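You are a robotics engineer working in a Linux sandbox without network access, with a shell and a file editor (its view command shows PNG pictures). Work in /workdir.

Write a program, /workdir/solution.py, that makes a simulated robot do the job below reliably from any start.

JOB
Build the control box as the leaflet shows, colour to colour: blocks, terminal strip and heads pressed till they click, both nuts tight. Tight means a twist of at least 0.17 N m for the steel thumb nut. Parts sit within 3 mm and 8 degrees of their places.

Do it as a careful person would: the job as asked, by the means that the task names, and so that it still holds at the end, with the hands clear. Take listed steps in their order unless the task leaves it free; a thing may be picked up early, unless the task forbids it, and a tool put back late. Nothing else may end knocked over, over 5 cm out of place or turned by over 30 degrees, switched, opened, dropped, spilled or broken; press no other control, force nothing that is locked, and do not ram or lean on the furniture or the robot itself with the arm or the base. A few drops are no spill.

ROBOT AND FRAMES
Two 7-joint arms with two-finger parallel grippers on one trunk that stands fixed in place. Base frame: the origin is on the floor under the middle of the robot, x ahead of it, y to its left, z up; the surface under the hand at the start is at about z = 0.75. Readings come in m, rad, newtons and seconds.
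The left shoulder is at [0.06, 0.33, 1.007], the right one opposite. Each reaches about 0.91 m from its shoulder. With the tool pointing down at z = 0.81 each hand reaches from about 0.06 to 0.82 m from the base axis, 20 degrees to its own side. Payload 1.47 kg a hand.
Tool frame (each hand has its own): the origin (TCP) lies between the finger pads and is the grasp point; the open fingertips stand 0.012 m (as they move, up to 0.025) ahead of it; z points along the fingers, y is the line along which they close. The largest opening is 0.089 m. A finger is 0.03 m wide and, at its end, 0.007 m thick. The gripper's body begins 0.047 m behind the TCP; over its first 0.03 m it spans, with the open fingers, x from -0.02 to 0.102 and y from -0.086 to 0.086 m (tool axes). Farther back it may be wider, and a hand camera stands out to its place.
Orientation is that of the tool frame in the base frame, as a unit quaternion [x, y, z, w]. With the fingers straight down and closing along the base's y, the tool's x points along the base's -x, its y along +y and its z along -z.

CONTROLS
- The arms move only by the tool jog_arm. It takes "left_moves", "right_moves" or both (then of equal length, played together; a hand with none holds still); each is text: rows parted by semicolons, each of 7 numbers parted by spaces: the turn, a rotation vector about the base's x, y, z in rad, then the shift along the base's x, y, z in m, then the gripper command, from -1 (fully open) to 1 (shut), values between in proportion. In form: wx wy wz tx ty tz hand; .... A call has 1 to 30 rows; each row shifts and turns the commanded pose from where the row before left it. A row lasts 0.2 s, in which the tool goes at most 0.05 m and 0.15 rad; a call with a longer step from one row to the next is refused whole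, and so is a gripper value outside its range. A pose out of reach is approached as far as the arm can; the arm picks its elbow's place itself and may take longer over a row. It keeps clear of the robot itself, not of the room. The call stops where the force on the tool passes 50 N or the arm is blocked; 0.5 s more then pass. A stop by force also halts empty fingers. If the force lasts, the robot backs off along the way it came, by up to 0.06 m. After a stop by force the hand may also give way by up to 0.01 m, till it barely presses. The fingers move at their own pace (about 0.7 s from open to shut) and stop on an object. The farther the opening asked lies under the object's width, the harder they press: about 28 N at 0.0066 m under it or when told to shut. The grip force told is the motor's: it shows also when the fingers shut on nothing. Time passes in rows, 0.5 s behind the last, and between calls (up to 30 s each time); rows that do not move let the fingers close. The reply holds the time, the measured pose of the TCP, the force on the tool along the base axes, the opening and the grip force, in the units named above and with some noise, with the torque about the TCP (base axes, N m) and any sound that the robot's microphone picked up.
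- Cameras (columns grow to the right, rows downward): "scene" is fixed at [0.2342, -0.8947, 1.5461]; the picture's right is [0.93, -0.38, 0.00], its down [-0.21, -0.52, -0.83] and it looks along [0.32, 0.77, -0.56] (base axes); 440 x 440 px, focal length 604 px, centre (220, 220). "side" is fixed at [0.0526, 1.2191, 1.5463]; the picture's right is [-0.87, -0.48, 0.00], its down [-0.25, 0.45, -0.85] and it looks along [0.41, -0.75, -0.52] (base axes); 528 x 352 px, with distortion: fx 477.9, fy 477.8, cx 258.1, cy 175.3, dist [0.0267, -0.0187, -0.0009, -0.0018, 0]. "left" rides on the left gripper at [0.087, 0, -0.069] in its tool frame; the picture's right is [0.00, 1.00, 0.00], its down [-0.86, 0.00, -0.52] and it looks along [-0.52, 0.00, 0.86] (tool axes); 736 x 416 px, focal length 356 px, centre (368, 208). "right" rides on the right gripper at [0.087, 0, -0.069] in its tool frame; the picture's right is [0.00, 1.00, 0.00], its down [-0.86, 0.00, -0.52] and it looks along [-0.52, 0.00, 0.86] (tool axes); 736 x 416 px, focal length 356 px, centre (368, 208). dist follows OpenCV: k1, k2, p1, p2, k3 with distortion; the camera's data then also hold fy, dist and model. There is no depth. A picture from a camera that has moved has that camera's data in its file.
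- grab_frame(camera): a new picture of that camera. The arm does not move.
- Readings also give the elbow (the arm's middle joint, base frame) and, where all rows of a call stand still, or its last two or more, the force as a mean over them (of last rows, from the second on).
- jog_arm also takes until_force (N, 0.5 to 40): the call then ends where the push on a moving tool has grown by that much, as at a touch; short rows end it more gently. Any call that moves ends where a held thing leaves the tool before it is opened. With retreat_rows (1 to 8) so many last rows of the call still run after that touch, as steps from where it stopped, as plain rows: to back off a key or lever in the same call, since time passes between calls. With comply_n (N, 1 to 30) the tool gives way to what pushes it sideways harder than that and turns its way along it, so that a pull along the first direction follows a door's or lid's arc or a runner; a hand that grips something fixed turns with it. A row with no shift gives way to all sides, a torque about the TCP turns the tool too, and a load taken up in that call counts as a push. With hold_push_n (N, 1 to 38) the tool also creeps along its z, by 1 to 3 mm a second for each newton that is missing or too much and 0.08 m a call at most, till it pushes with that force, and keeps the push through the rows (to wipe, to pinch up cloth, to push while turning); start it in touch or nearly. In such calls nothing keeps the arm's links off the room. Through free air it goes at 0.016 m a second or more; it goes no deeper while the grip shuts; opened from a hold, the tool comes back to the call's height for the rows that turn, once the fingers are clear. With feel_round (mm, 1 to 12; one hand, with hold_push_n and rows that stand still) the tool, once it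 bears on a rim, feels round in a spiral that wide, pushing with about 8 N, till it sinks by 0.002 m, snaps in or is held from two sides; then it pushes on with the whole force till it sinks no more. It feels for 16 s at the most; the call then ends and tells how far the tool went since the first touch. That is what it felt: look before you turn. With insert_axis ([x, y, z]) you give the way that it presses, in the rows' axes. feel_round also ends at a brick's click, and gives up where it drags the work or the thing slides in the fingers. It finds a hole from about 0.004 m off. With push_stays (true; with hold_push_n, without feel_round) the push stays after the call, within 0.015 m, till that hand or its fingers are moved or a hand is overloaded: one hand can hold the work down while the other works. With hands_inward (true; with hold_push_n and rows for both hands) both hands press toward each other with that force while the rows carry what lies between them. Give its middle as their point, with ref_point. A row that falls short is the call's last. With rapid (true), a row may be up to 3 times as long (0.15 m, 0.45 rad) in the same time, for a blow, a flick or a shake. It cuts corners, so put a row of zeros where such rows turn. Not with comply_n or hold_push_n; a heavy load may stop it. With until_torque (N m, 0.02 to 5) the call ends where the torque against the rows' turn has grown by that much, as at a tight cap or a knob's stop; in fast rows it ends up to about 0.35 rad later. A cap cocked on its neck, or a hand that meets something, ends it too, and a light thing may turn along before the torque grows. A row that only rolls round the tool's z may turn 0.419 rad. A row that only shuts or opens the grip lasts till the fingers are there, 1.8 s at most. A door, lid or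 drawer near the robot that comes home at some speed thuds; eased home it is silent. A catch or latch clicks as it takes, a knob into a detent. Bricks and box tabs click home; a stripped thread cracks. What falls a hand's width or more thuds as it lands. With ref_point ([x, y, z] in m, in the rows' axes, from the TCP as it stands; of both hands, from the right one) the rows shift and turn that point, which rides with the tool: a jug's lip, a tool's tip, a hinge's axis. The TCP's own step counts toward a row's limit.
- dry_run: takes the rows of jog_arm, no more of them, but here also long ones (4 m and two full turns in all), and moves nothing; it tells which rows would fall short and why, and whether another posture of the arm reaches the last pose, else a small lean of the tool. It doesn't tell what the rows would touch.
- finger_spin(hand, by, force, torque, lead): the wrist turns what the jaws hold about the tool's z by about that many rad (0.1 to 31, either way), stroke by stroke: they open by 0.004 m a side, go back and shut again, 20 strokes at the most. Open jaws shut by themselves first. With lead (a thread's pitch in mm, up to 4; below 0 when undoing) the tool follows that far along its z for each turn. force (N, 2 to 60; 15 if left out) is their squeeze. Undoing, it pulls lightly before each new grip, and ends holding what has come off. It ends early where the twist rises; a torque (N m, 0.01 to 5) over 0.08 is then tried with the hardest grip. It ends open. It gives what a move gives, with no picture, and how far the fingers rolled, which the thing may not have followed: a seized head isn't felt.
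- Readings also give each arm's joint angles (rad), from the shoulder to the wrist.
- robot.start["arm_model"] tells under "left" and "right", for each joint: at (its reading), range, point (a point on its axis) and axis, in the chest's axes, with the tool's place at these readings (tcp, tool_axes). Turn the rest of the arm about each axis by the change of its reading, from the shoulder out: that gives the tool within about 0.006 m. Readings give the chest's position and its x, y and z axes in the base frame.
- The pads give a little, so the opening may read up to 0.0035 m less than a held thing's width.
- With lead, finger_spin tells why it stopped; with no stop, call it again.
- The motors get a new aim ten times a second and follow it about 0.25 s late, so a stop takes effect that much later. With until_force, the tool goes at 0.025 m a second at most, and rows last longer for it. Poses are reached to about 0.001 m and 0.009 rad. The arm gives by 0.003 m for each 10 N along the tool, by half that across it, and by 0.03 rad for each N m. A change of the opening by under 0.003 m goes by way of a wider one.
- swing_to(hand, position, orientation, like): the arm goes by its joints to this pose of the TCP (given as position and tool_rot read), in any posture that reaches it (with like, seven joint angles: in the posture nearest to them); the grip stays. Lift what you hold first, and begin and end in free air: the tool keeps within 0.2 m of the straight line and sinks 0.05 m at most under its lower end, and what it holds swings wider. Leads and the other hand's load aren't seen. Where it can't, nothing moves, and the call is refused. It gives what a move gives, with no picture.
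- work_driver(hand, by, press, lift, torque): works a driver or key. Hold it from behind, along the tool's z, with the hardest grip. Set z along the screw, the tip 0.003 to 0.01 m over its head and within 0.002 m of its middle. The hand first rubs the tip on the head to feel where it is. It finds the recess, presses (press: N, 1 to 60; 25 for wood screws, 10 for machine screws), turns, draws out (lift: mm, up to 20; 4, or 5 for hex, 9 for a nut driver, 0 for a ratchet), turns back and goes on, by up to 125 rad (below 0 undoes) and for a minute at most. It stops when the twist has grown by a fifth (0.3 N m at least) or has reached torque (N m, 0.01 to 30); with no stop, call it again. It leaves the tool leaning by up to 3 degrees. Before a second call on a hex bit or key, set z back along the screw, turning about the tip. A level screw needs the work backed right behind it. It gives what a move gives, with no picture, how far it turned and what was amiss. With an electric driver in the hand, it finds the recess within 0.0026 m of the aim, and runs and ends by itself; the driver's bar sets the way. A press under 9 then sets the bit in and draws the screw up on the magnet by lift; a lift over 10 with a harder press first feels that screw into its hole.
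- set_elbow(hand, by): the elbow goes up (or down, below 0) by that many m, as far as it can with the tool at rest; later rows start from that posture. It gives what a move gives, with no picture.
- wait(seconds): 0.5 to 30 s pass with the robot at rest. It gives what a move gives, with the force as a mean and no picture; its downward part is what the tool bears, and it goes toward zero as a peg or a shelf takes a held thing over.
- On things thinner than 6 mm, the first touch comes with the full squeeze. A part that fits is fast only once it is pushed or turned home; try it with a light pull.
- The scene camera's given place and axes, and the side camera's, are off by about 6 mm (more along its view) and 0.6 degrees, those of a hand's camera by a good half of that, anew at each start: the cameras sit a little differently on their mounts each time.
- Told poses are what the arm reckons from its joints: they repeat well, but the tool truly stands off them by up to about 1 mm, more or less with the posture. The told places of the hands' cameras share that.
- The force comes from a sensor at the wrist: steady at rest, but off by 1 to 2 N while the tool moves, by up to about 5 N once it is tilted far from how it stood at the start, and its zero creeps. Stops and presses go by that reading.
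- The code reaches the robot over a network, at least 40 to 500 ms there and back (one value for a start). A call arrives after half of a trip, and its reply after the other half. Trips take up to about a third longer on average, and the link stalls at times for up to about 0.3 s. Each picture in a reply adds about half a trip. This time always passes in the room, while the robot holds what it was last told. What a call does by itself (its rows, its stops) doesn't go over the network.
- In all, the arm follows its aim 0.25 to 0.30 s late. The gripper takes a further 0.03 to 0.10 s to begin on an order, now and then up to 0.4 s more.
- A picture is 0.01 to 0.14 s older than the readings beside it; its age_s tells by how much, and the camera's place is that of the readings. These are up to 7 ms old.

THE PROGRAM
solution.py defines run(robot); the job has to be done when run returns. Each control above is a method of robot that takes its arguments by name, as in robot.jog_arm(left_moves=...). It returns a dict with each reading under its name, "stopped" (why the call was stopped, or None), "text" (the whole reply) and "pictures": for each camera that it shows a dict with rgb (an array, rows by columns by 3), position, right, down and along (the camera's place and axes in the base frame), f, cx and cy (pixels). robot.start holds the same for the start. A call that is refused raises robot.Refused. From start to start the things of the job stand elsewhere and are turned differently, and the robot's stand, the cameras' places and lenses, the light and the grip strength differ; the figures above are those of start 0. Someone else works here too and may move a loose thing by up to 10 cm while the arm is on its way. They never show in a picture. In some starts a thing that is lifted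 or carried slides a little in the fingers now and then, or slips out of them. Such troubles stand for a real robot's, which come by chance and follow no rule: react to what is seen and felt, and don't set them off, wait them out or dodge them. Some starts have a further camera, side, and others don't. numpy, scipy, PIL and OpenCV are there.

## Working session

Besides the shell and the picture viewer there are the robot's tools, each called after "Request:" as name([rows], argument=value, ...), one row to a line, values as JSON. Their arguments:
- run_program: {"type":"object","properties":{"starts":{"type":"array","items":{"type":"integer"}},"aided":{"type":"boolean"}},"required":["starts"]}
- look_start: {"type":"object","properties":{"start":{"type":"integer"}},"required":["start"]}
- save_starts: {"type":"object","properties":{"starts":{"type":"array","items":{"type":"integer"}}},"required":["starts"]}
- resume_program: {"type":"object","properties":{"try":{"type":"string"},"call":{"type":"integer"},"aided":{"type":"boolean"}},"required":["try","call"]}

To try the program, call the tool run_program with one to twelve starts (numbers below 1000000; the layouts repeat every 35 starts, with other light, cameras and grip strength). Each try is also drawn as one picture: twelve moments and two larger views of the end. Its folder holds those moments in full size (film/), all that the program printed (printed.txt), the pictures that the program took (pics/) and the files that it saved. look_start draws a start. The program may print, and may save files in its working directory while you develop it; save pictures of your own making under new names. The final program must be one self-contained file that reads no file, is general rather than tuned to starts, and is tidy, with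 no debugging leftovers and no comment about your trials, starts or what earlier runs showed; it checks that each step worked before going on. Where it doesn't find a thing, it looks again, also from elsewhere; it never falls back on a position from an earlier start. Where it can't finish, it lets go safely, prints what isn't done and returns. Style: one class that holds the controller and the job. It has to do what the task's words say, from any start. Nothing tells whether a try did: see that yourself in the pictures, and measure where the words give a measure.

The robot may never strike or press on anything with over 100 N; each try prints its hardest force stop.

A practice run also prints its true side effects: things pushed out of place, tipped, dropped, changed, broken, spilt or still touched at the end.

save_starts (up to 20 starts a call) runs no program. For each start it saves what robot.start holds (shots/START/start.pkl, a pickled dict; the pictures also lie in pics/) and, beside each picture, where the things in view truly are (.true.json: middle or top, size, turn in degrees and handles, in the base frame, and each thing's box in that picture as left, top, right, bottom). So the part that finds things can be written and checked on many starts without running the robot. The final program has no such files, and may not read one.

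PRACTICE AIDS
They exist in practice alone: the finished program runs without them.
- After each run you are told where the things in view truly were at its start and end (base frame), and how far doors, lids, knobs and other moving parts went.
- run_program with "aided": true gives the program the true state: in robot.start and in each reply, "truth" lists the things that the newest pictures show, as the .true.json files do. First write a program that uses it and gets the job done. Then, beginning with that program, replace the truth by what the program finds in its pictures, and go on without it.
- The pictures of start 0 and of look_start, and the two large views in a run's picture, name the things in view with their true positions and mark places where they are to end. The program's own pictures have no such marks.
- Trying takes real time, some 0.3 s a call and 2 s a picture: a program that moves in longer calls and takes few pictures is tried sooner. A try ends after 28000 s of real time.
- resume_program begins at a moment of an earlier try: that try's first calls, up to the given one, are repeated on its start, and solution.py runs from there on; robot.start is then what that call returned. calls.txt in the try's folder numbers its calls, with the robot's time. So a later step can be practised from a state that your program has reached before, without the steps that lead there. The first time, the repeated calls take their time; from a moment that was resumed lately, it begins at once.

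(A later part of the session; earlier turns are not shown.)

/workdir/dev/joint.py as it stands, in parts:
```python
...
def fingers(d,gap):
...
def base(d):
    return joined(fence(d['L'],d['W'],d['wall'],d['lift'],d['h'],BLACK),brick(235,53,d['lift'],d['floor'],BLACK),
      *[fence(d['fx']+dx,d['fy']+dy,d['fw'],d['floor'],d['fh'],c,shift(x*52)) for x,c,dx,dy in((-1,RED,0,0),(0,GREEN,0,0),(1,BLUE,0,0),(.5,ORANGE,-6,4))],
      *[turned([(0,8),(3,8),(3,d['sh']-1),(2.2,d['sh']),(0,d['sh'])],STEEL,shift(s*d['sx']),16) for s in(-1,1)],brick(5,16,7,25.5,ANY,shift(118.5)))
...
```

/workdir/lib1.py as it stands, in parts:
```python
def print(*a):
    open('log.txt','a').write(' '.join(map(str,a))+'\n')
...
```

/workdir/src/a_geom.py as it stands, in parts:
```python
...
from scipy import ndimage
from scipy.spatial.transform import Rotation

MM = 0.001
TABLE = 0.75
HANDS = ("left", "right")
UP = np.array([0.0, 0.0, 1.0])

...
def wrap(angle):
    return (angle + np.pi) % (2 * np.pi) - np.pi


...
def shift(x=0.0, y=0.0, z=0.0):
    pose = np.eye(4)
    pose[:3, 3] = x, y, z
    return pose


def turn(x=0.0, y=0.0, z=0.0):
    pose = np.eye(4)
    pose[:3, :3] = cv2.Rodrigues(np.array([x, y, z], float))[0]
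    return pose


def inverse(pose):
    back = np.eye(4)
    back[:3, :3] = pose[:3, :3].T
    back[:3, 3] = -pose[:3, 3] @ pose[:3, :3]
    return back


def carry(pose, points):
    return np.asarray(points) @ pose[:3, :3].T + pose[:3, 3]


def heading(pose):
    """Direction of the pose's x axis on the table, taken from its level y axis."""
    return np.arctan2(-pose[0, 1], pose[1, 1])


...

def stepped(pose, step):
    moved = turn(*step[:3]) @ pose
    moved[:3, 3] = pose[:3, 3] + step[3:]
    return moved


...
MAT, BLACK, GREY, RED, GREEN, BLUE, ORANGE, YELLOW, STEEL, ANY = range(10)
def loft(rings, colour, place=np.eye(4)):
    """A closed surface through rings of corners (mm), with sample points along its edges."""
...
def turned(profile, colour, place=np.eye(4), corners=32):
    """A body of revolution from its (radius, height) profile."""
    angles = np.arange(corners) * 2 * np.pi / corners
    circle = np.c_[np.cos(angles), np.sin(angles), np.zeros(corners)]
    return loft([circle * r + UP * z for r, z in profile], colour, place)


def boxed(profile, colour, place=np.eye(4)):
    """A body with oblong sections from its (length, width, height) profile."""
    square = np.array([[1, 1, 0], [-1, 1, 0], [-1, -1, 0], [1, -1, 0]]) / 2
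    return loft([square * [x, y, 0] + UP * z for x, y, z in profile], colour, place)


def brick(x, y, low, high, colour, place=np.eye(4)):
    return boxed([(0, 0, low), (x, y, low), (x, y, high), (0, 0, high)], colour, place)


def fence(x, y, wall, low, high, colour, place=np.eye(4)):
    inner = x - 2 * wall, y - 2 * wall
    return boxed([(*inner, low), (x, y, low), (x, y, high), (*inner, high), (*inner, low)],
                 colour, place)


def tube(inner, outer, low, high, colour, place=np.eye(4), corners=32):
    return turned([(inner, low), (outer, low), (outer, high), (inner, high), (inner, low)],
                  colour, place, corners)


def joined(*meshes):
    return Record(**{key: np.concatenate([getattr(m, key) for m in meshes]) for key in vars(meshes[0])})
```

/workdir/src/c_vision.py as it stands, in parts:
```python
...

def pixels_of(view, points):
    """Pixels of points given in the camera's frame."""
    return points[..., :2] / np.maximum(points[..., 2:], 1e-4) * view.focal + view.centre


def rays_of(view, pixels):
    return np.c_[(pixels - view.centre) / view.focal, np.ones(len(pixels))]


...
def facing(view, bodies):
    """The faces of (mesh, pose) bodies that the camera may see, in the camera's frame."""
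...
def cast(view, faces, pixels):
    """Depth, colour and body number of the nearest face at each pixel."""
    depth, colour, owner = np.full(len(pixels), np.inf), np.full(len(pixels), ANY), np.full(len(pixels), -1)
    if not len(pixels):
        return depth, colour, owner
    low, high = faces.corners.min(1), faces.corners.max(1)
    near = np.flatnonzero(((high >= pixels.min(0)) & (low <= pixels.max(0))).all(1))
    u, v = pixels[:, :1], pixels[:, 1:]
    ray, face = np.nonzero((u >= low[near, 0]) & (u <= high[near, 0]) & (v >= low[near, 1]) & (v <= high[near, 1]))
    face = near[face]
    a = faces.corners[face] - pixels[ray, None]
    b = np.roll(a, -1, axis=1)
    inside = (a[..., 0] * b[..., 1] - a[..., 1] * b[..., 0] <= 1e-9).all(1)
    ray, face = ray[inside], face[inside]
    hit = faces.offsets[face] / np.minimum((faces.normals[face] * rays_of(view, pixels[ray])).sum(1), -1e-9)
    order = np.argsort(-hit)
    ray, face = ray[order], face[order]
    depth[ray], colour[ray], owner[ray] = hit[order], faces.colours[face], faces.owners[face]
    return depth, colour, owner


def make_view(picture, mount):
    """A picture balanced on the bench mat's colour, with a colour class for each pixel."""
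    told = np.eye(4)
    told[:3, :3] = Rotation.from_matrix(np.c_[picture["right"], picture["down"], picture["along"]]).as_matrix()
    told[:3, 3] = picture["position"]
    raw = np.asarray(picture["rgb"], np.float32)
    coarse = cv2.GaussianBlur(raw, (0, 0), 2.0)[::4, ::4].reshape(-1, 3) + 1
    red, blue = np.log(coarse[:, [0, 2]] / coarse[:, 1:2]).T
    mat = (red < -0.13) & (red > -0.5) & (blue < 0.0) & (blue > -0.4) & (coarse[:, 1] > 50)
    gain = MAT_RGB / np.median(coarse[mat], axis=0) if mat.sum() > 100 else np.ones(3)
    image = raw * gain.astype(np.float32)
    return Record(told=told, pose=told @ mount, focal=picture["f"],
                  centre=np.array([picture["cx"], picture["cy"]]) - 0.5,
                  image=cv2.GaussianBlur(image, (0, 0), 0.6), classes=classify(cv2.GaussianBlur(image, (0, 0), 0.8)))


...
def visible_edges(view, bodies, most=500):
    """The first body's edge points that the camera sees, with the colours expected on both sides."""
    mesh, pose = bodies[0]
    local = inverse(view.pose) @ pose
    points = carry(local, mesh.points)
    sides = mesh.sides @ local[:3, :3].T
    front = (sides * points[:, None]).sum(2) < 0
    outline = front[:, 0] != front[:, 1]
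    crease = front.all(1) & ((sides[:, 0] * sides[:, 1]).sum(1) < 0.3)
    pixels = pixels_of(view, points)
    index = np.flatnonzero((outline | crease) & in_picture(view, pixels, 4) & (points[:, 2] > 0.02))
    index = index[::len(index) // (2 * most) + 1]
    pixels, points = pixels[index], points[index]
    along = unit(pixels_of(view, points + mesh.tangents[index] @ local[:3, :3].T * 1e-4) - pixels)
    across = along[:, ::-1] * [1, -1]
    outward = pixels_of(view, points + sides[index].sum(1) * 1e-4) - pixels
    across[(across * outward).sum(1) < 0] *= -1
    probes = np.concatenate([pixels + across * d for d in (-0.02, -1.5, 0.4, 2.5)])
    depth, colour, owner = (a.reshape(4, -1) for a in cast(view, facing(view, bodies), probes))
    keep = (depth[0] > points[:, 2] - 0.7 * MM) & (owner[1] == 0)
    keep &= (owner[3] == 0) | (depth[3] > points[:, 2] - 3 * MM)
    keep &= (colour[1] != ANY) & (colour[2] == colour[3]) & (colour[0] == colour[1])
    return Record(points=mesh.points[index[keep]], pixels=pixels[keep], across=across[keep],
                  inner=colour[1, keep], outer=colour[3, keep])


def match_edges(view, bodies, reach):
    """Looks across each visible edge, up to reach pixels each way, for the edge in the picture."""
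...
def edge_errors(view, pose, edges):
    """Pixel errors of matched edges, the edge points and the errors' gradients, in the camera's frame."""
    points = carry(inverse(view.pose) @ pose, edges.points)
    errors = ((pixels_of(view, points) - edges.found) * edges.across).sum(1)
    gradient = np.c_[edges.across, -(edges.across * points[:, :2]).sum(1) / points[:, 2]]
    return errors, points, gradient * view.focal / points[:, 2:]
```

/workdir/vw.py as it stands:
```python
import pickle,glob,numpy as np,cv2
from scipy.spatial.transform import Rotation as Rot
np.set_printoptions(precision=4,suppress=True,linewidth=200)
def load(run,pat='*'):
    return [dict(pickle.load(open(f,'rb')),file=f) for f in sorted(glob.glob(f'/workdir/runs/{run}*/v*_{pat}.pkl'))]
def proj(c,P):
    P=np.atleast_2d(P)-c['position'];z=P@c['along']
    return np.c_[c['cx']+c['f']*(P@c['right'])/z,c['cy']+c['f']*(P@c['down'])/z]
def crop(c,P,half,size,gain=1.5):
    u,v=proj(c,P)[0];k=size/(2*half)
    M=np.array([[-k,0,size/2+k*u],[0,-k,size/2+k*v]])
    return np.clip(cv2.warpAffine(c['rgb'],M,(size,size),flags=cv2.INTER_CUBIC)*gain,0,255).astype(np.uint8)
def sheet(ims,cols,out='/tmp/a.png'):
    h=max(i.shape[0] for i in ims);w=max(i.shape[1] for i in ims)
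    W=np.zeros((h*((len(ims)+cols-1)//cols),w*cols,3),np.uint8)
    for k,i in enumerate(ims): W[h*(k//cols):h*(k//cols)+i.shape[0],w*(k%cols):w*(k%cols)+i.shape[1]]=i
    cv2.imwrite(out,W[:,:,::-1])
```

Request:
run_program(starts=[0,1,6,17,23,31], aided=true)

```text
start 0: the program ran to its end; ended at 80 s after 53 calls; force stops 0; side effects: box tub on the floor; picture: runs/011_start0/film.png
truly, at the start (base frame, m): control box base middle [0.61, 0.149, 0.781], turned -77.0 degrees; cable gland middle [0.573, 0.341, 0.758], turned 18.0 degrees; control box cover middle [0.712, 0.534, 0.775], turned 72.0 degrees; button collar middle [0.757, -0.134, 0.755], turned -125.0 degrees; plunger middle [0.541, -0.199, 0.77], turned 59.0 degrees; button collar middle [0.845, -0.118, 0.755], turned -17.0 degrees; plunger middle [0.429, -0.023, 0.77], turned 137.0 degrees; button collar middle [0.633, -0.23, 0.755], turned -132.0 degrees; pilot lamp middle [0.621, -0.137, 0.77], turned 174.0 degrees; contact block middle [0.703, 0.164, 0.768], turned 158.0 degrees; contact block middle [0.471, 0.113, 0.768], turned 69.0 degrees; contact block middle [0.754, 0.208, 0.768], turned -116.0 degrees; terminal strip middle [0.718, 0.349, 0.766], turned 101.0 degrees; steel thumb nut middle [0.485, 0.216, 0.757], turned -161.0 degrees; steel thumb nut middle [0.589, -0.043, 0.757], turned 30.0 degrees; stop mushroom middle [0.495, -0.091, 0.767], turned 85.0 degrees
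truly, at the end (base frame, m): control box base middle [0.377, 0.628, 0.031], turned 129.0 degrees; cable gland middle [0.573, 0.341, 0.758], turned 18.0 degrees; control box cover middle [0.712, 0.534, 0.775], turned 72.0 degrees; button collar middle [0.757, -0.134, 0.755], turned -125.0 degrees; plunger middle [0.541, -0.199, 0.77], turned 59.0 degrees; button collar middle [0.845, -0.118, 0.755], turned -17.0 degrees; plunger middle [0.429, -0.023, 0.77], turned 137.0 degrees; button collar middle [0.633, -0.23, 0.755], turned -132.0 degrees; pilot lamp middle [0.621, -0.137, 0.77], turned 174.0 degrees; contact block middle [0.703, 0.164, 0.768], turned 158.0 degrees; contact block middle [0.471, 0.113, 0.768], turned 69.0 degrees; contact block middle [0.754, 0.208, 0.768], turned -116.0 degrees; terminal strip middle [0.718, 0.349, 0.766], turned 101.0 degrees; steel thumb nut middle [0.485, 0.216, 0.757], turned -161.0 degrees; steel thumb nut middle [0.589, -0.043, 0.757], turned 30.0 degrees; stop mushroom middle [0.495, -0.091, 0.767], turned 85.0 degrees

start 1: the program ran to its end; ended at 61 s after 42 calls; force stops 0; side effects: none; picture: runs/011_start1/film.png
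truly, at the start (base frame, m): control box base middle [0.73, 0.28, 0.781], turned 14.0 degrees; cable gland middle [0.53, 0.475, 0.758], turned -170.0 degrees; control box cover middle [0.734, 0.422, 0.775], turned -14.0 degrees; button collar middle [0.678, -0.069, 0.755], turned 20.0 degrees; plunger middle [0.634, 0.169, 0.77], turned -17.0 degrees; button collar middle [0.642, 0.084, 0.755], turned 84.0 degrees; plunger middle [0.808, -0.29, 0.77], turned -124.0 degrees; button collar middle [0.674, -0.166, 0.755], turned 42.0 degrees; pilot lamp middle [0.802, 0.049, 0.77], turned -16.0 degrees; contact block middle [0.559, 0.34, 0.768], turned -75.0 degrees; contact block middle [0.812, 0.128, 0.768], turned 162.0 degrees; contact block middle [0.528, 0.408, 0.768], turned 56.0 degrees; terminal strip middle [0.53, 0.16, 0.766], turned 50.0 degrees; steel thumb nut middle [0.735, 0.07, 0.757], turned 23.0 degrees; steel thumb nut middle [0.496, 0.207, 0.757], turned 12.0 degrees; stop mushroom middle [0.565, 0.05, 0.767], turned -7.0 degrees
truly, at the end (base frame, m): control box base middle [0.73, 0.28, 0.781], turned 14.0 degrees; cable gland middle [0.53, 0.475, 0.758], turned -170.0 degrees; control box cover middle [0.734, 0.422, 0.775], turned -14.0 degrees; button collar middle [0.678, -0.069, 0.755], turned 20.0 degrees; plunger middle [0.634, 0.169, 0.77], turned -17.0 degrees; button collar middle [0.642, 0.084, 0.755], turned 84.0 degrees; plunger middle [0.808, -0.29, 0.77], turned -124.0 degrees; button collar middle [0.674, -0.166, 0.755], turned 42.0 degrees; pilot lamp middle [0.802, 0.049, 0.77], turned -16.0 degrees; contact block middle [0.559, 0.34, 0.768], turned -75.0 degrees; contact block middle [0.812, 0.128, 0.768], turned 162.0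 degrees; contact block middle [0.528, 0.408, 0.768], turned 56.0 degrees; terminal strip middle [0.53, 0.16, 0.766], turned 50.0 degrees; steel thumb nut middle [0.735, 0.07, 0.757], turned 23.0 degrees; steel thumb nut middle [0.496, 0.207, 0.757], turned 12.0 degrees; stop mushroom middle [0.565, 0.05, 0.767], turned -7.0 degrees

start 6: the program ran to its end; ended at 60 s after 42 calls; force stops 0; side effects: none; picture: runs/011_start6/film.png
truly, at the start (base frame, m): control box base middle [0.682, 0.024, 0.781], turned 86.0 degrees; cable gland middle [0.485, 0.028, 0.758], turned -20.0 degrees; control box cover middle [0.747, 0.369, 0.775], turned -79.0 degrees; button collar middle [0.496, -0.126, 0.755], turned 60.0 degrees; plunger middle [0.546, -0.166, 0.77], turned -86.0 degrees; button collar middle [0.765, -0.257, 0.755], turned 153.0 degrees; plunger middle [0.725, -0.313, 0.77], turned 175.0 degrees; button collar middle [0.638, -0.42, 0.755], turned 66.0 degrees; pilot lamp middle [0.602, -0.252, 0.77], turned 75.0 degrees; contact block middle [0.665, 0.365, 0.768], turned -87.0 degrees; contact block middle [0.635, 0.306, 0.768], turned 20.0 degrees; contact block middle [0.604, 0.17, 0.768], turned 91.0 degrees; terminal strip middle [0.836, -0.023, 0.766], turned -118.0 degrees; steel thumb nut middle [0.564, 0.04, 0.757], turned 11.0 degrees; steel thumb nut middle [0.927, -0.322, 0.757], turned -104.0 degrees; stop mushroom middle [0.622, -0.161, 0.767], turned 173.0 degrees
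truly, at the end (base frame, m): control box base middle [0.682, 0.024, 0.781], turned 86.0 degrees; cable gland middle [0.485, 0.028, 0.758], turned -20.0 degrees; control box cover middle [0.747, 0.369, 0.775], turned -79.0 degrees; button collar middle [0.496, -0.126, 0.755], turned 60.0 degrees; plunger middle [0.546, -0.166, 0.77], turned -86.0 degrees; button collar middle [0.765, -0.257, 0.755], turned 153.0 degrees; plunger middle [0.725, -0.313, 0.77], turned 175.0 degrees; button collar middle [0.638, -0.42, 0.755], turned 66.0 degrees; pilot lamp middle [0.602, -0.252, 0.77], turned 75.0 degrees; contact block middle [0.665, 0.365, 0.768], turned -87.0 degrees; contact block middle [0.635, 0.306, 0.768], turned 20.0 degrees; contact block middle [0.604, 0.17, 0.768], turned 91.0 degrees; terminal strip middle [0.836, -0.023, 0.766], turned -118.0 degrees; steel thumb nut middle [0.564, 0.04, 0.757], turned 11.0 degrees; steel thumb nut middle [0.927, -0.322, 0.757], turned -104.0 degrees; stop mushroom middle [0.622, -0.161, 0.767], turned 173.0 degrees

start 17: the program ran to its end; ended at 65 s after 42 calls; force stops 0; side effects: none; picture: runs/011_start17/film.png
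truly, at the start (base frame, m): control box base middle [0.683, 0.032, 0.781], turned 14.0 degrees; cable gland middle [0.624, 0.381, 0.758], turned 112.0 degrees; control box cover middle [0.724, 0.369, 0.775], turned -105.0 degrees; button collar middle [0.796, -0.09, 0.755], turned 111.0 degrees; plunger middle [0.522, 0.105, 0.77], turned -70.0 degrees; button collar middle [0.474, -0.198, 0.755], turned -12.0 degrees; plunger middle [0.83, -0.169, 0.77], turned 135.0 degrees; button collar middle [0.707, -0.358, 0.755], turned -48.0 degrees; pilot lamp middle [0.662, -0.056, 0.77], turned 175.0 degrees; contact block middle [0.587, 0.218, 0.768], turned 100.0 degrees; contact block middle [0.518, 0.048, 0.768], turned -109.0 degrees; contact block middle [0.632, 0.127, 0.768], turned -40.0 degrees; terminal strip middle [0.73, 0.205, 0.766], turned -170.0 degrees; steel thumb nut middle [0.6, -0.074, 0.757], turned 88.0 degrees; steel thumb nut middle [0.54, -0.06, 0.757], turned -162.0 degrees; stop mushroom middle [0.701, -0.172, 0.767], turned 113.0 degrees
truly, at the end (base frame, m): control box base middle [0.683, 0.032, 0.781], turned 14.0 degrees; cable gland middle [0.624, 0.381, 0.758], turned 112.0 degrees; control box cover middle [0.724, 0.369, 0.775], turned -105.0 degrees; button collar middle [0.796, -0.09, 0.755], turned 111.0 degrees; plunger middle [0.522, 0.105, 0.77], turned -70.0 degrees; button collar middle [0.474, -0.198, 0.755], turned -12.0 degrees; plunger middle [0.83, -0.169, 0.77], turned 135.0 degrees; button collar middle [0.707, -0.358, 0.755], turned -48.0 degrees; pilot lamp middle [0.662, -0.056, 0.77], turned 175.0 degrees; contact block middle [0.587, 0.218, 0.768], turned 100.0 degrees; contact block middle [0.518,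 0.048, 0.768], turned -109.0 degrees; contact block middle [0.632, 0.127, 0.768], turned -40.0 degrees; terminal strip middle [0.73, 0.205, 0.766], turned -170.0 degrees; steel thumb nut middle [0.6, -0.074, 0.757], turned 88.0 degrees; steel thumb nut middle [0.54, -0.06, 0.757], turned -162.0 degrees; stop mushroom middle [0.701, -0.172, 0.767], turned 113.0 degrees

start 23: the program ran to its end; ended at 82 s after 53 calls; force stops 0; side effects: box tub on the floor; picture: runs/011_start23/film.png
truly, at the start (base frame, m): control box base middle [0.556, 0.016, 0.781], turned 176.0 degrees; cable gland middle [0.505, 0.201, 0.758], turned 69.0 degrees; control box cover middle [0.682, 0.241, 0.775], turned -82.0 degrees; button collar middle [0.477, -0.251, 0.755], turned 20.0 degrees; plunger middle [0.421, -0.248, 0.77], turned 158.0 degrees; button collar middle [0.673, -0.186, 0.755], turned 14.0 degrees; plunger middle [0.574, -0.278, 0.77], turned 117.0 degrees; button collar middle [0.646, -0.436, 0.755], turned 19.0 degrees; pilot lamp middle [0.815, -0.471, 0.77], turned -164.0 degrees; contact block middle [0.481, 0.132, 0.768], turned -9.0 degrees; contact block middle [0.519, -0.19, 0.768], turned -115.0 degrees; contact block middle [0.502, -0.055, 0.768], turned -134.0 degrees; terminal strip middle [0.886, 0.107, 0.766], turned -2.0 degrees; steel thumb nut middle [0.611, -0.094, 0.757], turned 49.0 degrees; steel thumb nut middle [0.625, -0.368, 0.757], turned -112.0 degrees; stop mushroom middle [0.579, -0.193, 0.767], turned -20.0 degrees
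truly, at the end (base frame, m): control box base middle [0.32, 0.701, 0.031], turned -140.0 degrees; cable gland middle [0.505, 0.201, 0.758], turned 69.0 degrees; control box cover middle [0.682, 0.241, 0.775], turned -82.0 degrees; button collar middle [0.477, -0.251, 0.755], turned 20.0 degrees; plunger middle [0.421, -0.248, 0.77], turned 158.0 degrees; button collar middle [0.673, -0.186, 0.755], turned 14.0 degrees; plunger middle [0.574, -0.278, 0.77], turned 117.0 degrees; button collar middle [0.646, -0.436, 0.755], turned 19.0 degrees; pilot lamp middle [0.815, -0.471, 0.77], turned -164.0 degrees; contact block middle [0.481, 0.132, 0.768], turned -9.0 degrees; contact block middle [0.519, -0.19, 0.768], turned -115.0 degrees; contact block middle [0.502, -0.055, 0.768], turned -134.0 degrees; terminal strip middle [0.886, 0.107, 0.766], turned -2.0 degrees; steel thumb nut middle [0.611, -0.094, 0.757], turned 49.0 degrees; steel thumb nut middle [0.625, -0.368, 0.757], turned -112.0 degrees; stop mushroom middle [0.579, -0.193, 0.767], turned -20.0 degrees

start 31: the program ran to its end; ended at 67 s after 42 calls; force stops 0; side effects: none; picture: runs/011_start31/film.png
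truly, at the start (base frame, m): control box base middle [0.66, 0.079, 0.781], turned 11.0 degrees; cable gland middle [0.631, 0.324, 0.758], turned -114.0 degrees; control box cover middle [0.783, 0.281, 0.775], turned -109.0 degrees; button collar middle [0.827, 0.031, 0.755], turned -41.0 degrees; plunger middle [0.611, -0.103, 0.77], turned 1.0 degrees; button collar middle [0.711, -0.116, 0.755], turned -115.0 degrees; plunger middle [0.546, -0.014, 0.77], turned -4.0 degrees; button collar middle [0.904, -0.313, 0.755], turned 72.0 degrees; pilot lamp middle [0.73, -0.002, 0.77], turned -177.0 degrees; contact block middle [0.655, 0.17, 0.768], turned 1.0 degrees; contact block middle [0.57, 0.271, 0.768], turned 121.0 degrees; contact block middle [0.572, 0.214, 0.768], turned 89.0 degrees; terminal strip middle [0.535, 0.159, 0.766], turned 88.0 degrees; steel thumb nut middle [0.572, -0.244, 0.757], turned 59.0 degrees; steel thumb nut middle [0.721, -0.26, 0.757], turned -165.0 degrees; stop mushroom middle [0.655, -0.256, 0.767], turned 72.0 degrees
truly, at the end (base frame, m): control box base middle [0.66, 0.079, 0.781], turned 11.0 degrees; cable gland middle [0.631, 0.324, 0.758], turned -114.0 degrees; control box cover middle [0.783, 0.281, 0.775], turned -109.0 degrees; button collar middle [0.827, 0.031, 0.755], turned -41.0 degrees; plunger middle [0.611, -0.103, 0.77], turned 1.0 degrees; button collar middle [0.711, -0.116, 0.755], turned -115.0 degrees; plunger middle [0.546, -0.014, 0.77], turned -4.0 degrees; button collar middle [0.904, -0.313, 0.755], turned 72.0 degrees; pilot lamp middle [0.73, -0.002, 0.77], turned -177.0 degrees; contact block middle [0.655, 0.17, 0.768], turned 1.0 degrees; contact block middle [0.57, 0.271, 0.768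], turned 121.0 degrees; contact block middle [0.572, 0.214, 0.768], turned 89.0 degrees; terminal strip middle [0.535, 0.159, 0.766], turned 88.0 degrees; steel thumb nut middle [0.572, -0.244, 0.757], turned 59.0 degrees; steel thumb nut middle [0.721, -0.26, 0.757], turned -165.0 degrees; stop mushroom middle [0.655, -0.256, 0.767], turned 72.0 degrees
```

```bash
cd /workdir; grep -v '^    q' runs/011_start1/log.txt | grep -v 'gap [0-9.]* [0-9.]*  $' | head; grep '^    q' runs/011_start1/log.txt | cut -c1-120 | head -8; python -c "
from vw import *
V=load('011_start1/')
f=lambda v:v['cam']['rgb'][::-1,::-1]
W=load('011_start23');X=load('011_start31')
sheet([f(v) for v in (V[8],V[3],W[9],X[3],V[6],X[0])],2)"
```

```text
    q [-0.476, -0.986, -0.061, 2.646, 0.246, 1.018, -0.609] rot err [-0.0035  0.0015  0.0052]
    q [-0.417, -0.318, 0.113, 2.238, 0.283, 0.717, -0.464] rot err [-0.0033 -0.0004 -0.003 ]
    q [-0.346, 0.314, 0.171, 1.525, 0.072, 0.777, -0.234] rot err [ 0.0025 -0.0004 -0.0014]
    q [0.145, 0.377, 0.195, 1.431, -0.307, 0.84, 0.452] rot err [-0.0011  0.0015  0.0039]
    q [0.171, -0.25, 0.236, 2.168, -0.23, 0.733, 0.55] rot err [-0.0014 -0.0004 -0.0025]
    q [0.316, -0.887, 0.323, 2.571, -0.049, 0.967, 0.604] rot err [ 0.0025 -0.0048 -0.0014]
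    q [-0.12, -0.138, -0.714, 1.772, -0.089, 1.471, 0.075] rot err [-0.0017 -0.0036  0.0022]
    q [-0.487, -0.976, -0.054, 2.634, 0.25, 1.03, -0.607] rot err [0.     0.0098 0.    ]Traceback (most recent call last):
  File "<string>", line 6, in <module>
    sheet([f(v) for v in (V[8],V[3],W[9],X[3],V[6],X[0])],2)
                          ~^^^
IndexError: list index out of range
```

```bash
cd /workdir && sed -i "s#runs/{run}\*/v#runs/{run}{\"\" if \"start\" in run else \"*\"}/v#" vw.py && python -c "
from vw import *
V=load('011_start1')
f=lambda v:v['cam']['rgb'][::-1,::-1]
W=load('011_start23');X=load('011_start31')
sheet([f(v) for v in (V[8],V[3],W[9],X[2],V[6],X[0])],2)"
```

```text
(no output)
```

View /tmp/a.png

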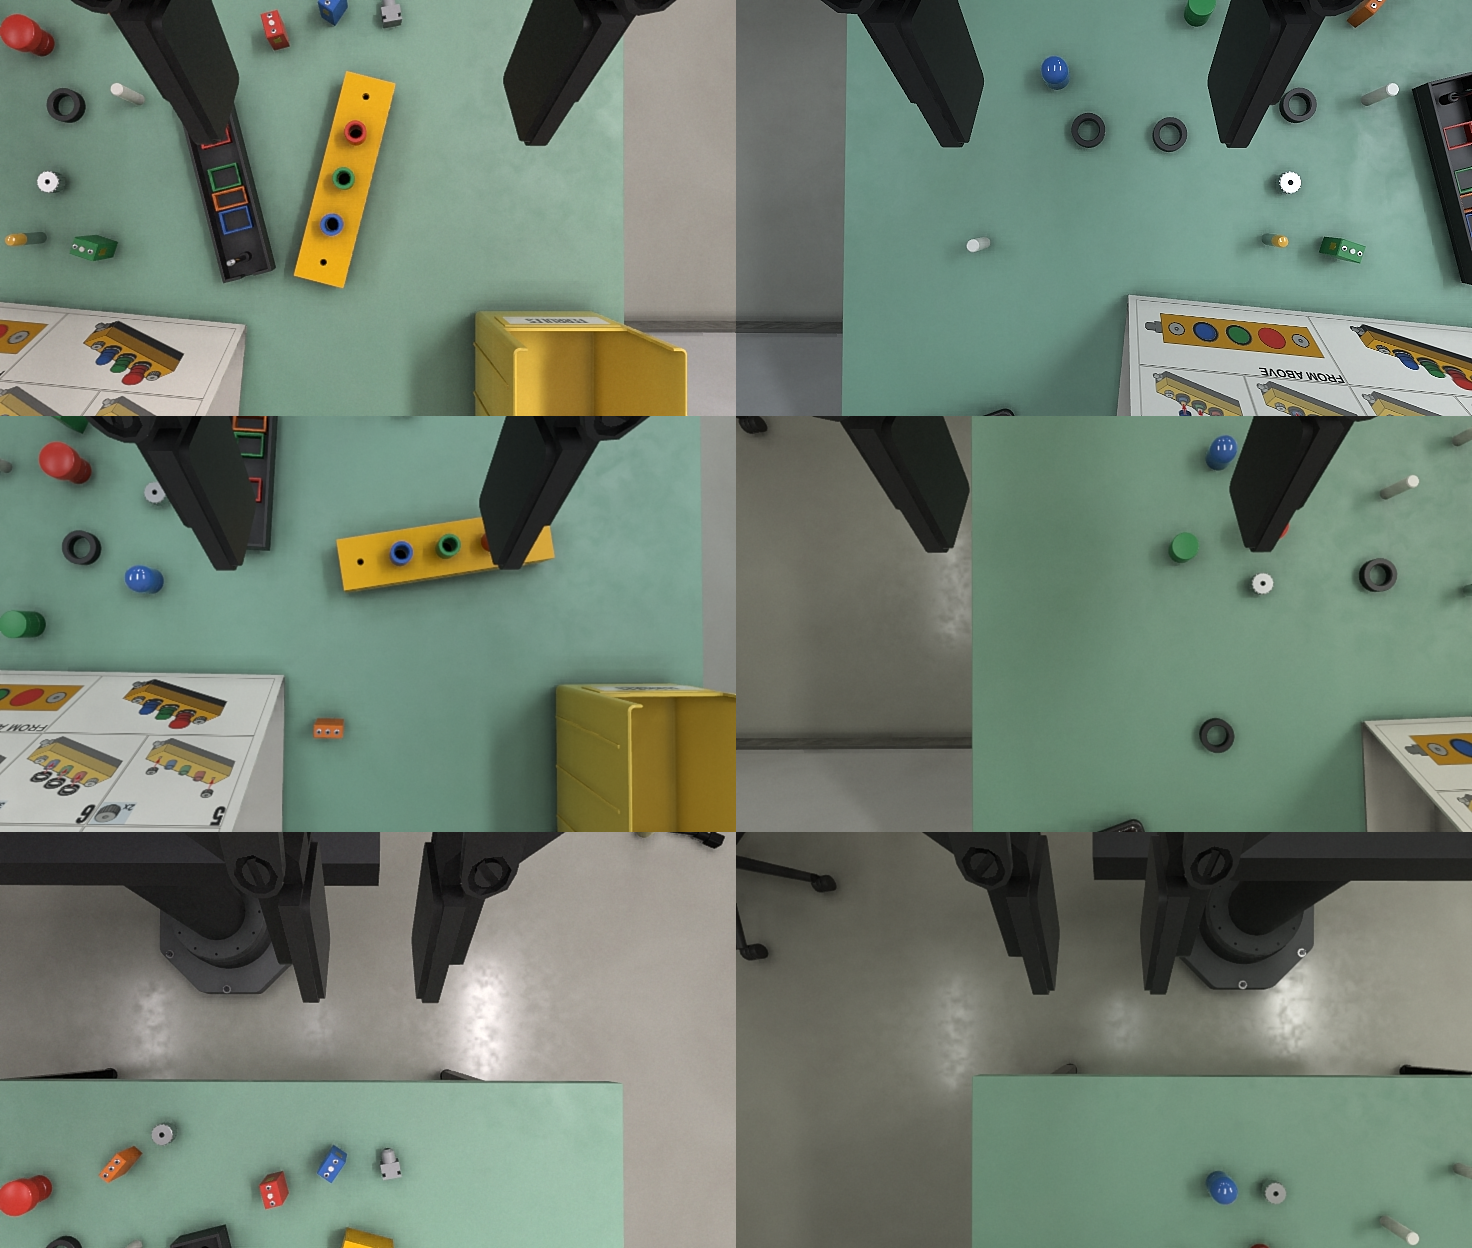

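```bash
cd /workdir && python -c "
from vw import *
print({t['name']:t['size'] for v in load('010') if v['truth'] for t in v['truth']})"
cat > src/b_parts.py <<'EOF'


# ---------------------------------------------------------------- the kit

PITCH, STUD = 52, 97
STATIONS = {RED: -PITCH, GREEN: 0, BLUE: PITCH}
ROUND = 24


def kind_of(name, colour, mesh, grip, ways, entry=0, grip_x=0, grip_top=None, short=0, clicks=False):
    """A kind of part. It looks the same when turned in so many ways; all lengths are in mm.

    grip, grip_top and grip_x bound where the pads go. Coming down, the part first meets the
    box at entry over its seat, and it is let go at short over it.
    """
    corners = mesh.quads.reshape(-1, 3)
    hull = corners[ConvexHull(corners).vertices]
    return Record(name=name, colour=colour, mesh=mesh, hull=hull, low=hull.min(0), high=hull.max(0), ways=ways,
                  grip=grip * MM, grip_x=grip_x * MM, grip_top=grip_top * MM if grip_top else hull[:, 2].max(),
                  entry=entry * MM, short=short * MM, clicks=clicks)


def dome(radius, low, high):
    return [(radius * np.cos(a), low + (high - low) * np.sin(a)) for a in np.linspace(0, np.pi / 2, 6)]


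BASE = kind_of("base", BLACK, joined(
    fence(240, 58, 3.2, 0, 24, BLACK), brick(235, 53, 0, 8, BLACK), brick(5, 17, 7, 25, ANY, shift(118.4)),
    *[fence(26.4, 34.4, 2.5, 8, 16, colour, shift(x)) for colour, x in STATIONS.items()],
    fence(20.4, 38.4, 2.5, 8, 16, ORANGE, shift(PITCH / 2)),
    *[turned([(0, 8), (3, 8), (3, 62), (2.2, 63), (0, 63)], STEEL, shift(x), 16) for x in (-STUD, STUD)]),
    grip=7, grip_top=24, ways=1)
COVER = kind_of("cover", YELLOW, joined(
    brick(240, 58, 0, 30, YELLOW), *[tube(8.5, 12, 30, 50, colour, shift(x)) for colour, x in STATIONS.items()]),
    grip=12, grip_top=30, ways=1, entry=12)
BLOCKS = {colour: kind_of(f"{name} block", colour, joined(brick(20, 28, 0, 33, colour), brick(7, 24, 33, 36, ANY)),
                          grip=17, grip_top=33, ways=2, entry=8, clicks=True)
          for name, colour in (("red", RED), ("green", GREEN), ("blue", BLUE))}
STRIP = kind_of("terminal strip", ORANGE, joined(brick(14, 32, 0, 30, ORANGE), brick(7, 28, 30, 32, ANY)),
                grip=17, grip_top=30, ways=2, entry=8, clicks=True)
GLAND = kind_of("cable gland", GREY, joined(
    brick(3.1, 22, 0, 15.5, GREY, shift(-15)), brick(10.3, 22, 0, 15.5, GREY, shift(-3.7)),
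    brick(6, 14, 0, 15.7, ANY, shift(-11.1)),
    turned([(0, 1.4), (7.7, 1.4), (7.7, 13), (4, 16.5), (0, 16.5)], GREY, shift(z=7.8) @ turn(y=np.pi / 2), 24)),
    grip=3, grip_x=7.5, ways=1, entry=17)
NUT = kind_of("thumb nut", GREY, tube(3.2, 12.1, 0, 15, STEEL), grip=4.5, ways=ROUND, entry=9, short=6)
COLLAR = kind_of("collar", BLACK, tube(12.7, 20, 0, 10, BLACK), grip=2.5, ways=ROUND, entry=20)
PLUNGER = kind_of("plunger", GREY, turned([(0, 0), (7, 0), (7, 39), (6, 40), (0, 40)], GREY, corners=24),
                  grip=27, ways=ROUND, entry=30, short=3)
LAMP = kind_of("pilot lamp", YELLOW, joined(
    turned([(0, 0), (7, 0), (7, 28), (0, 28)], STEEL, corners=24),
    turned([(0, 28), (7, 28)] + dome(7, 36, 40), YELLOW, corners=24)),
    grip=27, ways=ROUND, entry=30, short=3)
HEADS = {colour: kind_of(name, colour, turned([(0, 0), (15.7, 0)] + profile, colour),
                         grip=grip, grip_top=top, ways=ROUND, entry=9, clicks=True)
         for name, colour, grip, top, profile in (
             ("mushroom head", RED, 18, 32, [(15.7, 22), (20, 22), (20, 32), (14, 34), (0, 35)]),
             ("start head", GREEN, 8, 25, [(15.7, 25), (0, 25.5)]),
             ("lamp lens", BLUE, 6, 21, dome(15.7, 20, 33.5)))}

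# The leaflet's steps: what goes where, in the frame of the base.
STEPS = [(kind, shift(x * MM, 0, z * MM)) for kind, x, z in (
    [(BLOCKS[colour], x, 8) for colour, x in STATIONS.items()]
    + [(GLAND, 129.5, 7.5), (STRIP, PITCH / 2, 8), (COVER, 0, 24), (NUT, -STUD, 54), (NUT, STUD, 54)]
    + [(COLLAR, x, 54) for x in STATIONS.values()]
    + [(PLUNGER, STATIONS[RED], 44), (PLUNGER, STATIONS[GREEN], 44), (LAMP, STATIONS[BLUE], 44)]
    + [(HEADS[colour], x, 65) for colour, x in STATIONS.items()])]


# ---------------------------------------------------------------- the hand

OPEN = 0.089
CAMERA = shift(0.0868, 0, -0.0694) @ turn(y=-0.5436) @ turn(z=np.pi / 2)


def tip_of(gap):
    """How far the fingertips stand ahead of the TCP; they swing on links of 55 mm."""
    return np.sqrt(0.055 ** 2 - (gap / 2 - 0.009) ** 2) - 0.030


def finger_mesh(gap):
    outline = [(14.9, -38), (14.9, -2.7), (13.9, -0.4), (11.6, 0.6)]
    outline += [(-x, z) for x, z in outline[::-1]]
    pad = [[(x * k, y, (z + 20) * k - 20) for x, z in outline] for k, y in ((0, 2.15), (1, 2.15), (1, -0.1), (0, -0.1))]
    pieces = []
    for side in (0, np.pi):
        at = turn(z=side) @ shift(0, 0.5034 * gap / MM, tip_of(gap) / MM - 2)
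        pieces += [loft(pad, BLACK, at), brick(30.5, 4.9, -40, 0, BLACK, at @ shift(y=4.6)),
                   brick(14.6, 9, -45, -9.3, BLACK, at @ shift(y=9.5)),
                   boxed([(0, 0, -62), (36, 60, -62), (34, 30, -36), (0, 0, -36)], ANY, at @ shift(y=17))]
    return joined(*pieces)
EOF
python - <<'EOF'
s=open('/workdir/src/a_geom.py').read()
s=s.replace("from scipy.spatial.transform","from scipy.spatial import ConvexHull\nfrom scipy.spatial.transform").replace("TABLE = 0.75\n","TABLE = 0.75\nMAT_TOP = TABLE + 3 * MM\n")
s=s.replace('''def stepped(pose, step):''','''def apart(a, b):
    """Distance of two poses along the table."""
    return np.hypot(a[0, 3] - b[0, 3], a[1, 3] - b[1, 3])


def stepped(pose, step):''')
open('/workdir/src/a_geom.py','w').write(s)
s=open('/workdir/src/c_vision.py').read()
s=s.replace('''def pixels_of(''','''MAT_RGB = np.array([117.0, 150.0, 128.0])

# How well a pixel of each class (column) speaks for a face of each colour (row).
LOOKS_LIKE = np.eye(10)
LOOKS_LIKE[ANY] = 1
LOOKS_LIKE[STEEL, [MAT, BLACK, GREY]] = 0.4, 0.4, 1
LOOKS_LIKE[GREY, [MAT, BLACK]] = 0.3
LOOKS_LIKE[BLACK, [MAT, GREY]] = 0.1, 0.6
LOOKS_LIKE[ORANGE, [RED, YELLOW]] = LOOKS_LIKE[[RED, YELLOW], ORANGE] = 0.3
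LOOKS_LIKE[GREEN, MAT] = 0.15


def pixels_of(''',1)
a=s.index('def make_view');b=s.index('    raw = ')
s=s[:a]+'''def make_view(picture, position, gap, mount):
    """A hand camera's picture, balanced on the bench mat's colour, with a colour class for each pixel."""
    tool = shift(*position)
    axes = np.c_[picture["right"], picture["down"], picture["along"]]
    tool[:3, :3] = Rotation.from_matrix(axes @ CAMERA[:3, :3].T).as_matrix()
'''+s[b:]
s=s.replace("return Record(told=told, pose=told @ mount, focal","return Record(tool=tool, pose=tool @ mount, fingers=(finger_mesh(gap), tool), focal")
s=s.replace('''    points = carry(local, mesh.points)
''','''    above_mat = carry(inverse(pose), np.maximum(carry(pose, mesh.points), [-np.inf, -np.inf, MAT_TOP]))
    points = carry(local, above_mat)
''').replace("Record(points=mesh.points[index[keep]]","Record(points=above_mat[index[keep]]")
s=s.replace('''    order = np.argsort(-hit)
''','''    order = np.argsort(-hit)
    order = order[carry(view.pose, rays_of(view, pixels[ray[order]]) * hit[order, None])[:, 2] > MAT_TOP - 1e-5]
''')
open('/workdir/src/c_vision.py','w').write(s)
EOF
cat > src/d_find.py <<'EOF'


# ---------------------------------------------------------------- measuring and finding

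# How far a pose may be from its guess: turns about x, y, z, then shifts along them.
STANDING = np.array([0.002, 0.002, 0.3, 0.02, 0.02, 0.0004])
FREE = np.array([0.15, 0.15, 0.3, 0.02, 0.02, 0.004])


def robust_step(slopes, errors, weight, state, reach):
    """Least-squares step that discounts stray edges, for a state whose prior spread is one."""
    step = np.zeros(len(state))
    for scale in (reach, reach / 2, reach / 4, reach / 5):
        trust = weight / (1 + ((errors + slopes @ step) / scale) ** 2)
        step = -np.linalg.solve(slopes.T @ (slopes * trust[:, None]) + np.eye(len(state)),
                                slopes.T @ (trust * errors) + state)
    return step


def fit_mount(views):
    """Where the camera truly sits on the tool, from pictures of the fingers at several openings."""
    spread, state = np.array([0.005] * 3 + [0.003] * 3), np.zeros(6)
    for reach in (24, 12, 6, 3, 2, 2):
        terms = []
        for view in views:
            view.pose = view.tool @ CAMERA @ stepped(np.eye(4), state * spread)
            edges = match_edges(view, [view.fingers], reach)
            errors, points, gradient = edge_errors(view, view.tool, edges)
            terms.append((-np.c_[np.cross(points, gradient), gradient] * spread, errors, edges.weight))
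        state += robust_step(*map(np.concatenate, zip(*terms)), state, reach)
    return CAMERA @ stepped(np.eye(4), state * spread)


def fit_pose(view, mesh, guess, others, spread=STANDING, reaches=(8, 4, 2, 2), axes=np.eye(3)):
    """Moves a mesh from the guess onto its edges in the picture; other bodies may hide it.

    Tells the pose, how many outline points are in sight, and the share of them that was found.
    """
    basis, state, pose = np.kron(np.eye(2), axes) * spread, np.zeros(6), guess
    for reach in reaches:
        edges = match_edges(view, [(mesh, pose), view.fingers] + others, reach)
        errors, _, gradient = edge_errors(view, pose, edges)
        gradient = gradient @ view.pose[:3, :3].T
        slopes = np.c_[np.cross(edges.points @ pose[:3, :3].T, gradient), gradient] @ basis
        step = robust_step(slopes, errors, edges.weight, state, reach)
        state += step
        pose = stepped(guess, basis @ state)
    found = np.minimum(edges.weight * 4, 1) * np.exp(-0.5 * (errors + slopes @ step) ** 2)
    return Record(pose=pose, seen=edges.border.sum(), support=found[edges.border].sum() / (edges.border.sum() + 5))


def patches(view, colour):
    """Outlines of the picture's patches of one colour, leaving out the fingers."""
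    mask = (view.classes == colour).astype(np.uint8)
    hand = np.zeros_like(mask)
    for corners in facing(view, [view.fingers]).corners:
        cv2.fillConvexPoly(hand, corners.round().astype(np.int32), 1)
    mask[cv2.dilate(hand, np.ones((5, 5))) > 0] = 0
    mask = cv2.morphologyEx(mask, cv2.MORPH_OPEN, np.ones((3, 3)))
    mask = cv2.morphologyEx(mask, cv2.MORPH_CLOSE, np.ones((3, 3)))
    outlines = cv2.findContours(mask, cv2.RETR_LIST, cv2.CHAIN_APPROX_SIMPLE)[0]
    return [cv2.convexHull(o).astype(np.float32) for o in outlines if cv2.contourArea(o, True) < -30]


def middle_of(outline):
    moments = cv2.moments(outline)
    return np.array([moments["m10"], moments["m01"]]) / max(moments["m00"], 1e-6)


def on_level(view, pixel, height):
    ray = view.pose[:3, :3] @ rays_of(view, pixel[None])[0]
    return view.pose[:3, 3] + ray * (height - view.pose[2, 3]) / min(ray[2], -0.1)


def guesses(view, kind, patch, rest):
    """The poses, resting on the table in one way, in which a part would best cover a patch."""
    corners = kind.mesh.quads[np.isin(kind.mesh.colours, (kind.colour, STEEL) if kind is NUT else kind.colour)]
    corners = np.unique(corners.reshape(-1, 3), axis=0)
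    rest = shift(z=TABLE - carry(rest, kind.hull)[:, 2].min()) @ rest
    middle = carry(rest, (corners.min(0) + corners.max(0)) / 2)
    spot = on_level(view, middle_of(patch), middle[2])
    ways = kind.ways if abs(rest[2, 2]) > 0.9 else 1
    scored = []
    for yaw in np.arange(0, 360 // ways, 5 if kind.high[0] > 0.1 else 15):
        pose = shift(*spot[:2]) @ turn(z=np.radians(yaw)) @ shift(*-middle[:2]) @ rest
        outline = cv2.convexHull(pixels_of(view, carry(inverse(view.pose) @ pose, corners)).astype(np.float32))
        areas = cv2.contourArea(outline), cv2.contourArea(patch)
        if not 0.15 < areas[1] / max(areas[0], 1) < 3:
            break
        shared = cv2.intersectConvexConvex(outline, patch)[0]
        miss = spot - on_level(view, middle_of(outline), middle[2])
        scored.append((shared / (sum(areas) - shared), shift(*miss) @ pose))
    overlap = np.array([score for score, _ in scored])
    peaks = np.flatnonzero((overlap >= np.roll(overlap, 1)) & (overlap >= np.roll(overlap, -1)) & (overlap > 0.35))
    return [scored[i][1] for i in peaks if overlap[i] > 0.85 * overlap.max()]


def sightings(view, kind, others=(), rests=(np.eye(4),), spread=STANDING):
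    """Every place where a part of this kind seems to be in the picture."""
    found = []
    for patch in patches(view, kind.colour):
        reach = int(np.clip(np.sqrt(cv2.contourArea(patch)) / 5, 6, 20))
        fits = [fit_pose(view, kind.mesh, guess, list(others), spread, (reach, reach // 2, 3, 2))
                for rest in rests for guess in guesses(view, kind, patch, rest)]
        found += [fit for fit in fits if fit.support > 0.4]
    return found
EOF
cat > dev/env.py <<'EOF'
import sys,glob,time,pickle; sys.path.insert(0,'/workdir')
from vw import load,sheet
for f in sorted(glob.glob('/workdir/src/*.py')): exec(compile(open(f).read(),f,'exec'))
np.set_printoptions(precision=4,suppress=True,linewidth=200)
KINDS=[BASE]+list({k.name:k for k,_ in STEPS}.values())
TN={'base':'control box base','cover':'control box cover','red block':'contact block','green block':'contact block','blue block':'contact block','thumb nut':'steel thumb nut','collar':'button collar','mushroom head':'stop mushroom','start head':'start button head'}
def mv(v,mount=CAMERA): return make_view(v['cam'],v['read'][v['hand']+'_position'],v['read'][v['hand']+'_finger_gap'],mount)
def overlay(view,bodies,half=None,size=360,reach=2):
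    P=pixels_of(view,carry(inverse(view.pose)@bodies[0][1],bodies[0][0].points)).clip(0,[735,415]);(u,v)=(P.min(0)+P.max(0))/2
    half=half or np.ptp(P,axis=0).max()*.6+8
    k=size/(2*half);M=np.array([[-k,0,size/2+k*u],[0,-k,size/2+k*v]])
    im=(255*np.clip(cv2.warpAffine(view.image,M,(size,size),flags=cv2.INTER_CUBIC)/255,0,1)**.7).astype(np.uint8)
    e=match_edges(view,bodies+[view.fingers],reach)
    for p,w,b in zip(e.pixels,e.weight,e.border): cv2.circle(im,tuple(np.round(M@[*p,1]*16).astype(int)),14,(255,0,255) if w>.2 else (0,255,255) if b else (255,255,255),-1,cv2.LINE_AA,4)
    return im
PAL=np.array([[117,150,128],[0,0,0],[220,220,220],[255,0,0],[0,200,0],[0,0,255],[255,128,0],[255,255,0]],np.uint8)
EOF
cat > dev/t1.py <<'EOF'
exec(open('/workdir/dev/env.py').read())
for run in sys.argv[1:]:
    V=load(run,'survey');views=[mv(v) for v in V];t0=time.time()
    for h in HANDS:
        vs=[a for a,v in zip(views,V) if v['hand']==h];m=fit_mount(vs)
        for a in vs: a.pose=a.tool@m
    T=V[0]['truth']+V[8]['truth'];print(run,time.time()-t0)
    for k in KINDS:
        t0=time.time();S=[(f,i) for i,a in enumerate(views) for f in sightings(a,k)];S.sort(key=lambda s:-s[0].support);C=[]
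        for f,i in S:
            for c in C:
                if apart(c[0][0].pose,f.pose)<.008 and (k.ways==ROUND or abs(wrap((heading(c[0][0].pose)-heading(f.pose))*k.ways))<.3*k.ways):
                    if i not in [j for _,j in c]: c.append((f,i))
                    break
            else: C.append([(f,i)])
        C.sort(key=lambda c:-sum(f.support-.35 for f,_ in c));out=[]
        for c in C[:sum(s[0] is k for s in STEPS)+1+(k is BASE)]:
            p=c[0][0].pose;tt=[t for t in T if t['name']==TN.get(k.name,k.name)];e='?'
            if tt:
                t=min(tt,key=lambda t:np.linalg.norm(p[:2,3]-t['centre'][:2]));e='%.0f'%(1000*np.linalg.norm(p[:2,3]-t['centre'][:2]))+('' if k.ways==ROUND else '/%.0f'%np.degrees(wrap((heading(p)-np.radians(t['yaw']))*k.ways)/k.ways))
            out.append(e+':'+','.join('%d'%(100*f.support) for f,_ in c))
        print('  %-14s %.1fs'%(k.name,time.time()-t0),'  '.join(out))
EOF
export OMP_NUM_THREADS=1 OPENBLAS_NUM_THREADS=1; python dev/t1.py 011_start0 011_start23 011_start31
```

```text
011_start0 0.6624341011047363
  base           2.3s 1/0:85,84,83,83,79,78,78  0/-180:47,46,44,42
  red block      0.6s 1/-0:91,89,85,84,80,73  111/-55:60,53,51,46,43
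  green block    0.5s 1/-0:90,85,84,82  2/65:62,59,56,55
  blue block     0.6s 1/-1:92,92,91,84,77,73  302/-69:54,52,46,41
  cable gland    1.7s 0/1:88,71,71,65,64  4/-156:59,53,50,44
  terminal strip 0.3s 0/-1:91,91,82,74  247/16:61,60,53,49,47,44
  cover          1.1s 1/-0:75,67  1/180:49,45
  thumb nut      0.5s 1:83,82,82,80,69  2:85,82,77,75,70  158:63,60,57
  collar         0.5s 1:94,94,91,90,90,87,87,86  1:95,95,95,86,83,73  1:95,88,85
  plunger        0.4s 0:90,81,81,75,65,65  1:87,80,79  8:72
  pilot lamp     0.1s 2:87,85,84,84,81,59  454:43
  mushroom head  0.3s 2:89,87,85,84,82,77
  start head     0.2s ?:91,89,87,84,84,76  ?:57,57,49,44
  lamp lens      0.3s ?:81,81,70,66,66  ?:55,46,44,44,42
011_start23 0.6131982803344727
  base           1.4s 1/0:79,71  1/-180:43,40
  red block      0.5s 1/1:91,86,83,75,73,66  125/-64:55,52,51,45
  green block    0.4s 1/-2:89,87,85,81  1/67:60,57,54
  blue block     0.5s 1/-1:92,88,84,81,80,71  209/-64:54,53,51,51,40
  cable gland    1.8s 1/0:85,83,68,64,54  6/-152:58,57,51,49
  terminal strip 0.1s 2/-1:90,85,73  371/-2:69,61,60,53,50
  cover          1.3s 1/0:81,79,73  1/-180:53,52,48
  thumb nut      0.5s 0:87,87,84,80,70  1:88,82,82,72,68  309:69,66,50,49
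  collar         0.4s 1:93,93,93,93,93,92  1:94,93,93,90,85  1:94,93,91,89
  plunger        0.4s 0:87,83,79,67,65  6:81,80,70,64  461:58
  pilot lamp     0.1s 1:88,68  423:42
  mushroom head  0.3s 1:88,87,85,84,82,82,81  545:48
  start head     0.2s ?:90,88,87,84,83,82  ?:63,52,47,44,41
  lamp lens      0.3s ?:85,83,82,82,59,59  ?:59,51,40,40
011_start31 0.6197998523712158
  base           2.1s 1/0:82,81,81,81,78  1/-180:50,48,44,42,40
  red block      0.6s 1/1:90,88,87,78,74,72  114/-81:67,59,53,42
  green block    0.5s 1/1:91,88,84,83,76,67,47  3/-75:61,56,51
  blue block     0.5s 0/-0:91,90,90,89,85,79,78  97/-6:59,56,50
  cable gland    1.7s 0/-0:78,77,72,64,42  578/1:62,61,48
  terminal strip 0.2s 2/-1:88,86,79,79,77,74,71  167/-77:66,60,57,47
  cover          1.3s 0/-0:79,77,71,71  1/180:53,48,44,44
  thumb nut      0.6s 1:82,79,78,78,75  1:81,81,78,69  575:72,67,57,54,52
  collar         0.5s 0:94,93,92,92,90,90  0:95,93,92,91,82  1:95,95
  plunger        0.4s 0:84,82,80,77,75,75,74,48  0:86,85,84,70  189:57,53
  pilot lamp     0.1s 0:85,84,83,77
  mushroom head  0.3s 1:89,87,87,81,79  327:41
  start head     0.2s ?:87,87,87,84  ?:60,60,59,55,54,49
  lamp lens      0.3s ?:81,76,74,73,53  ?:57,51,48,46,42Traceback (most recent call last):
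  File "<string>", line 3, in <module>
    print({t['name']:t['size'] for v in load('010') if v['truth'] for t in v['truth']})
                     ~^^^^^^^^
KeyError: 'size'
```

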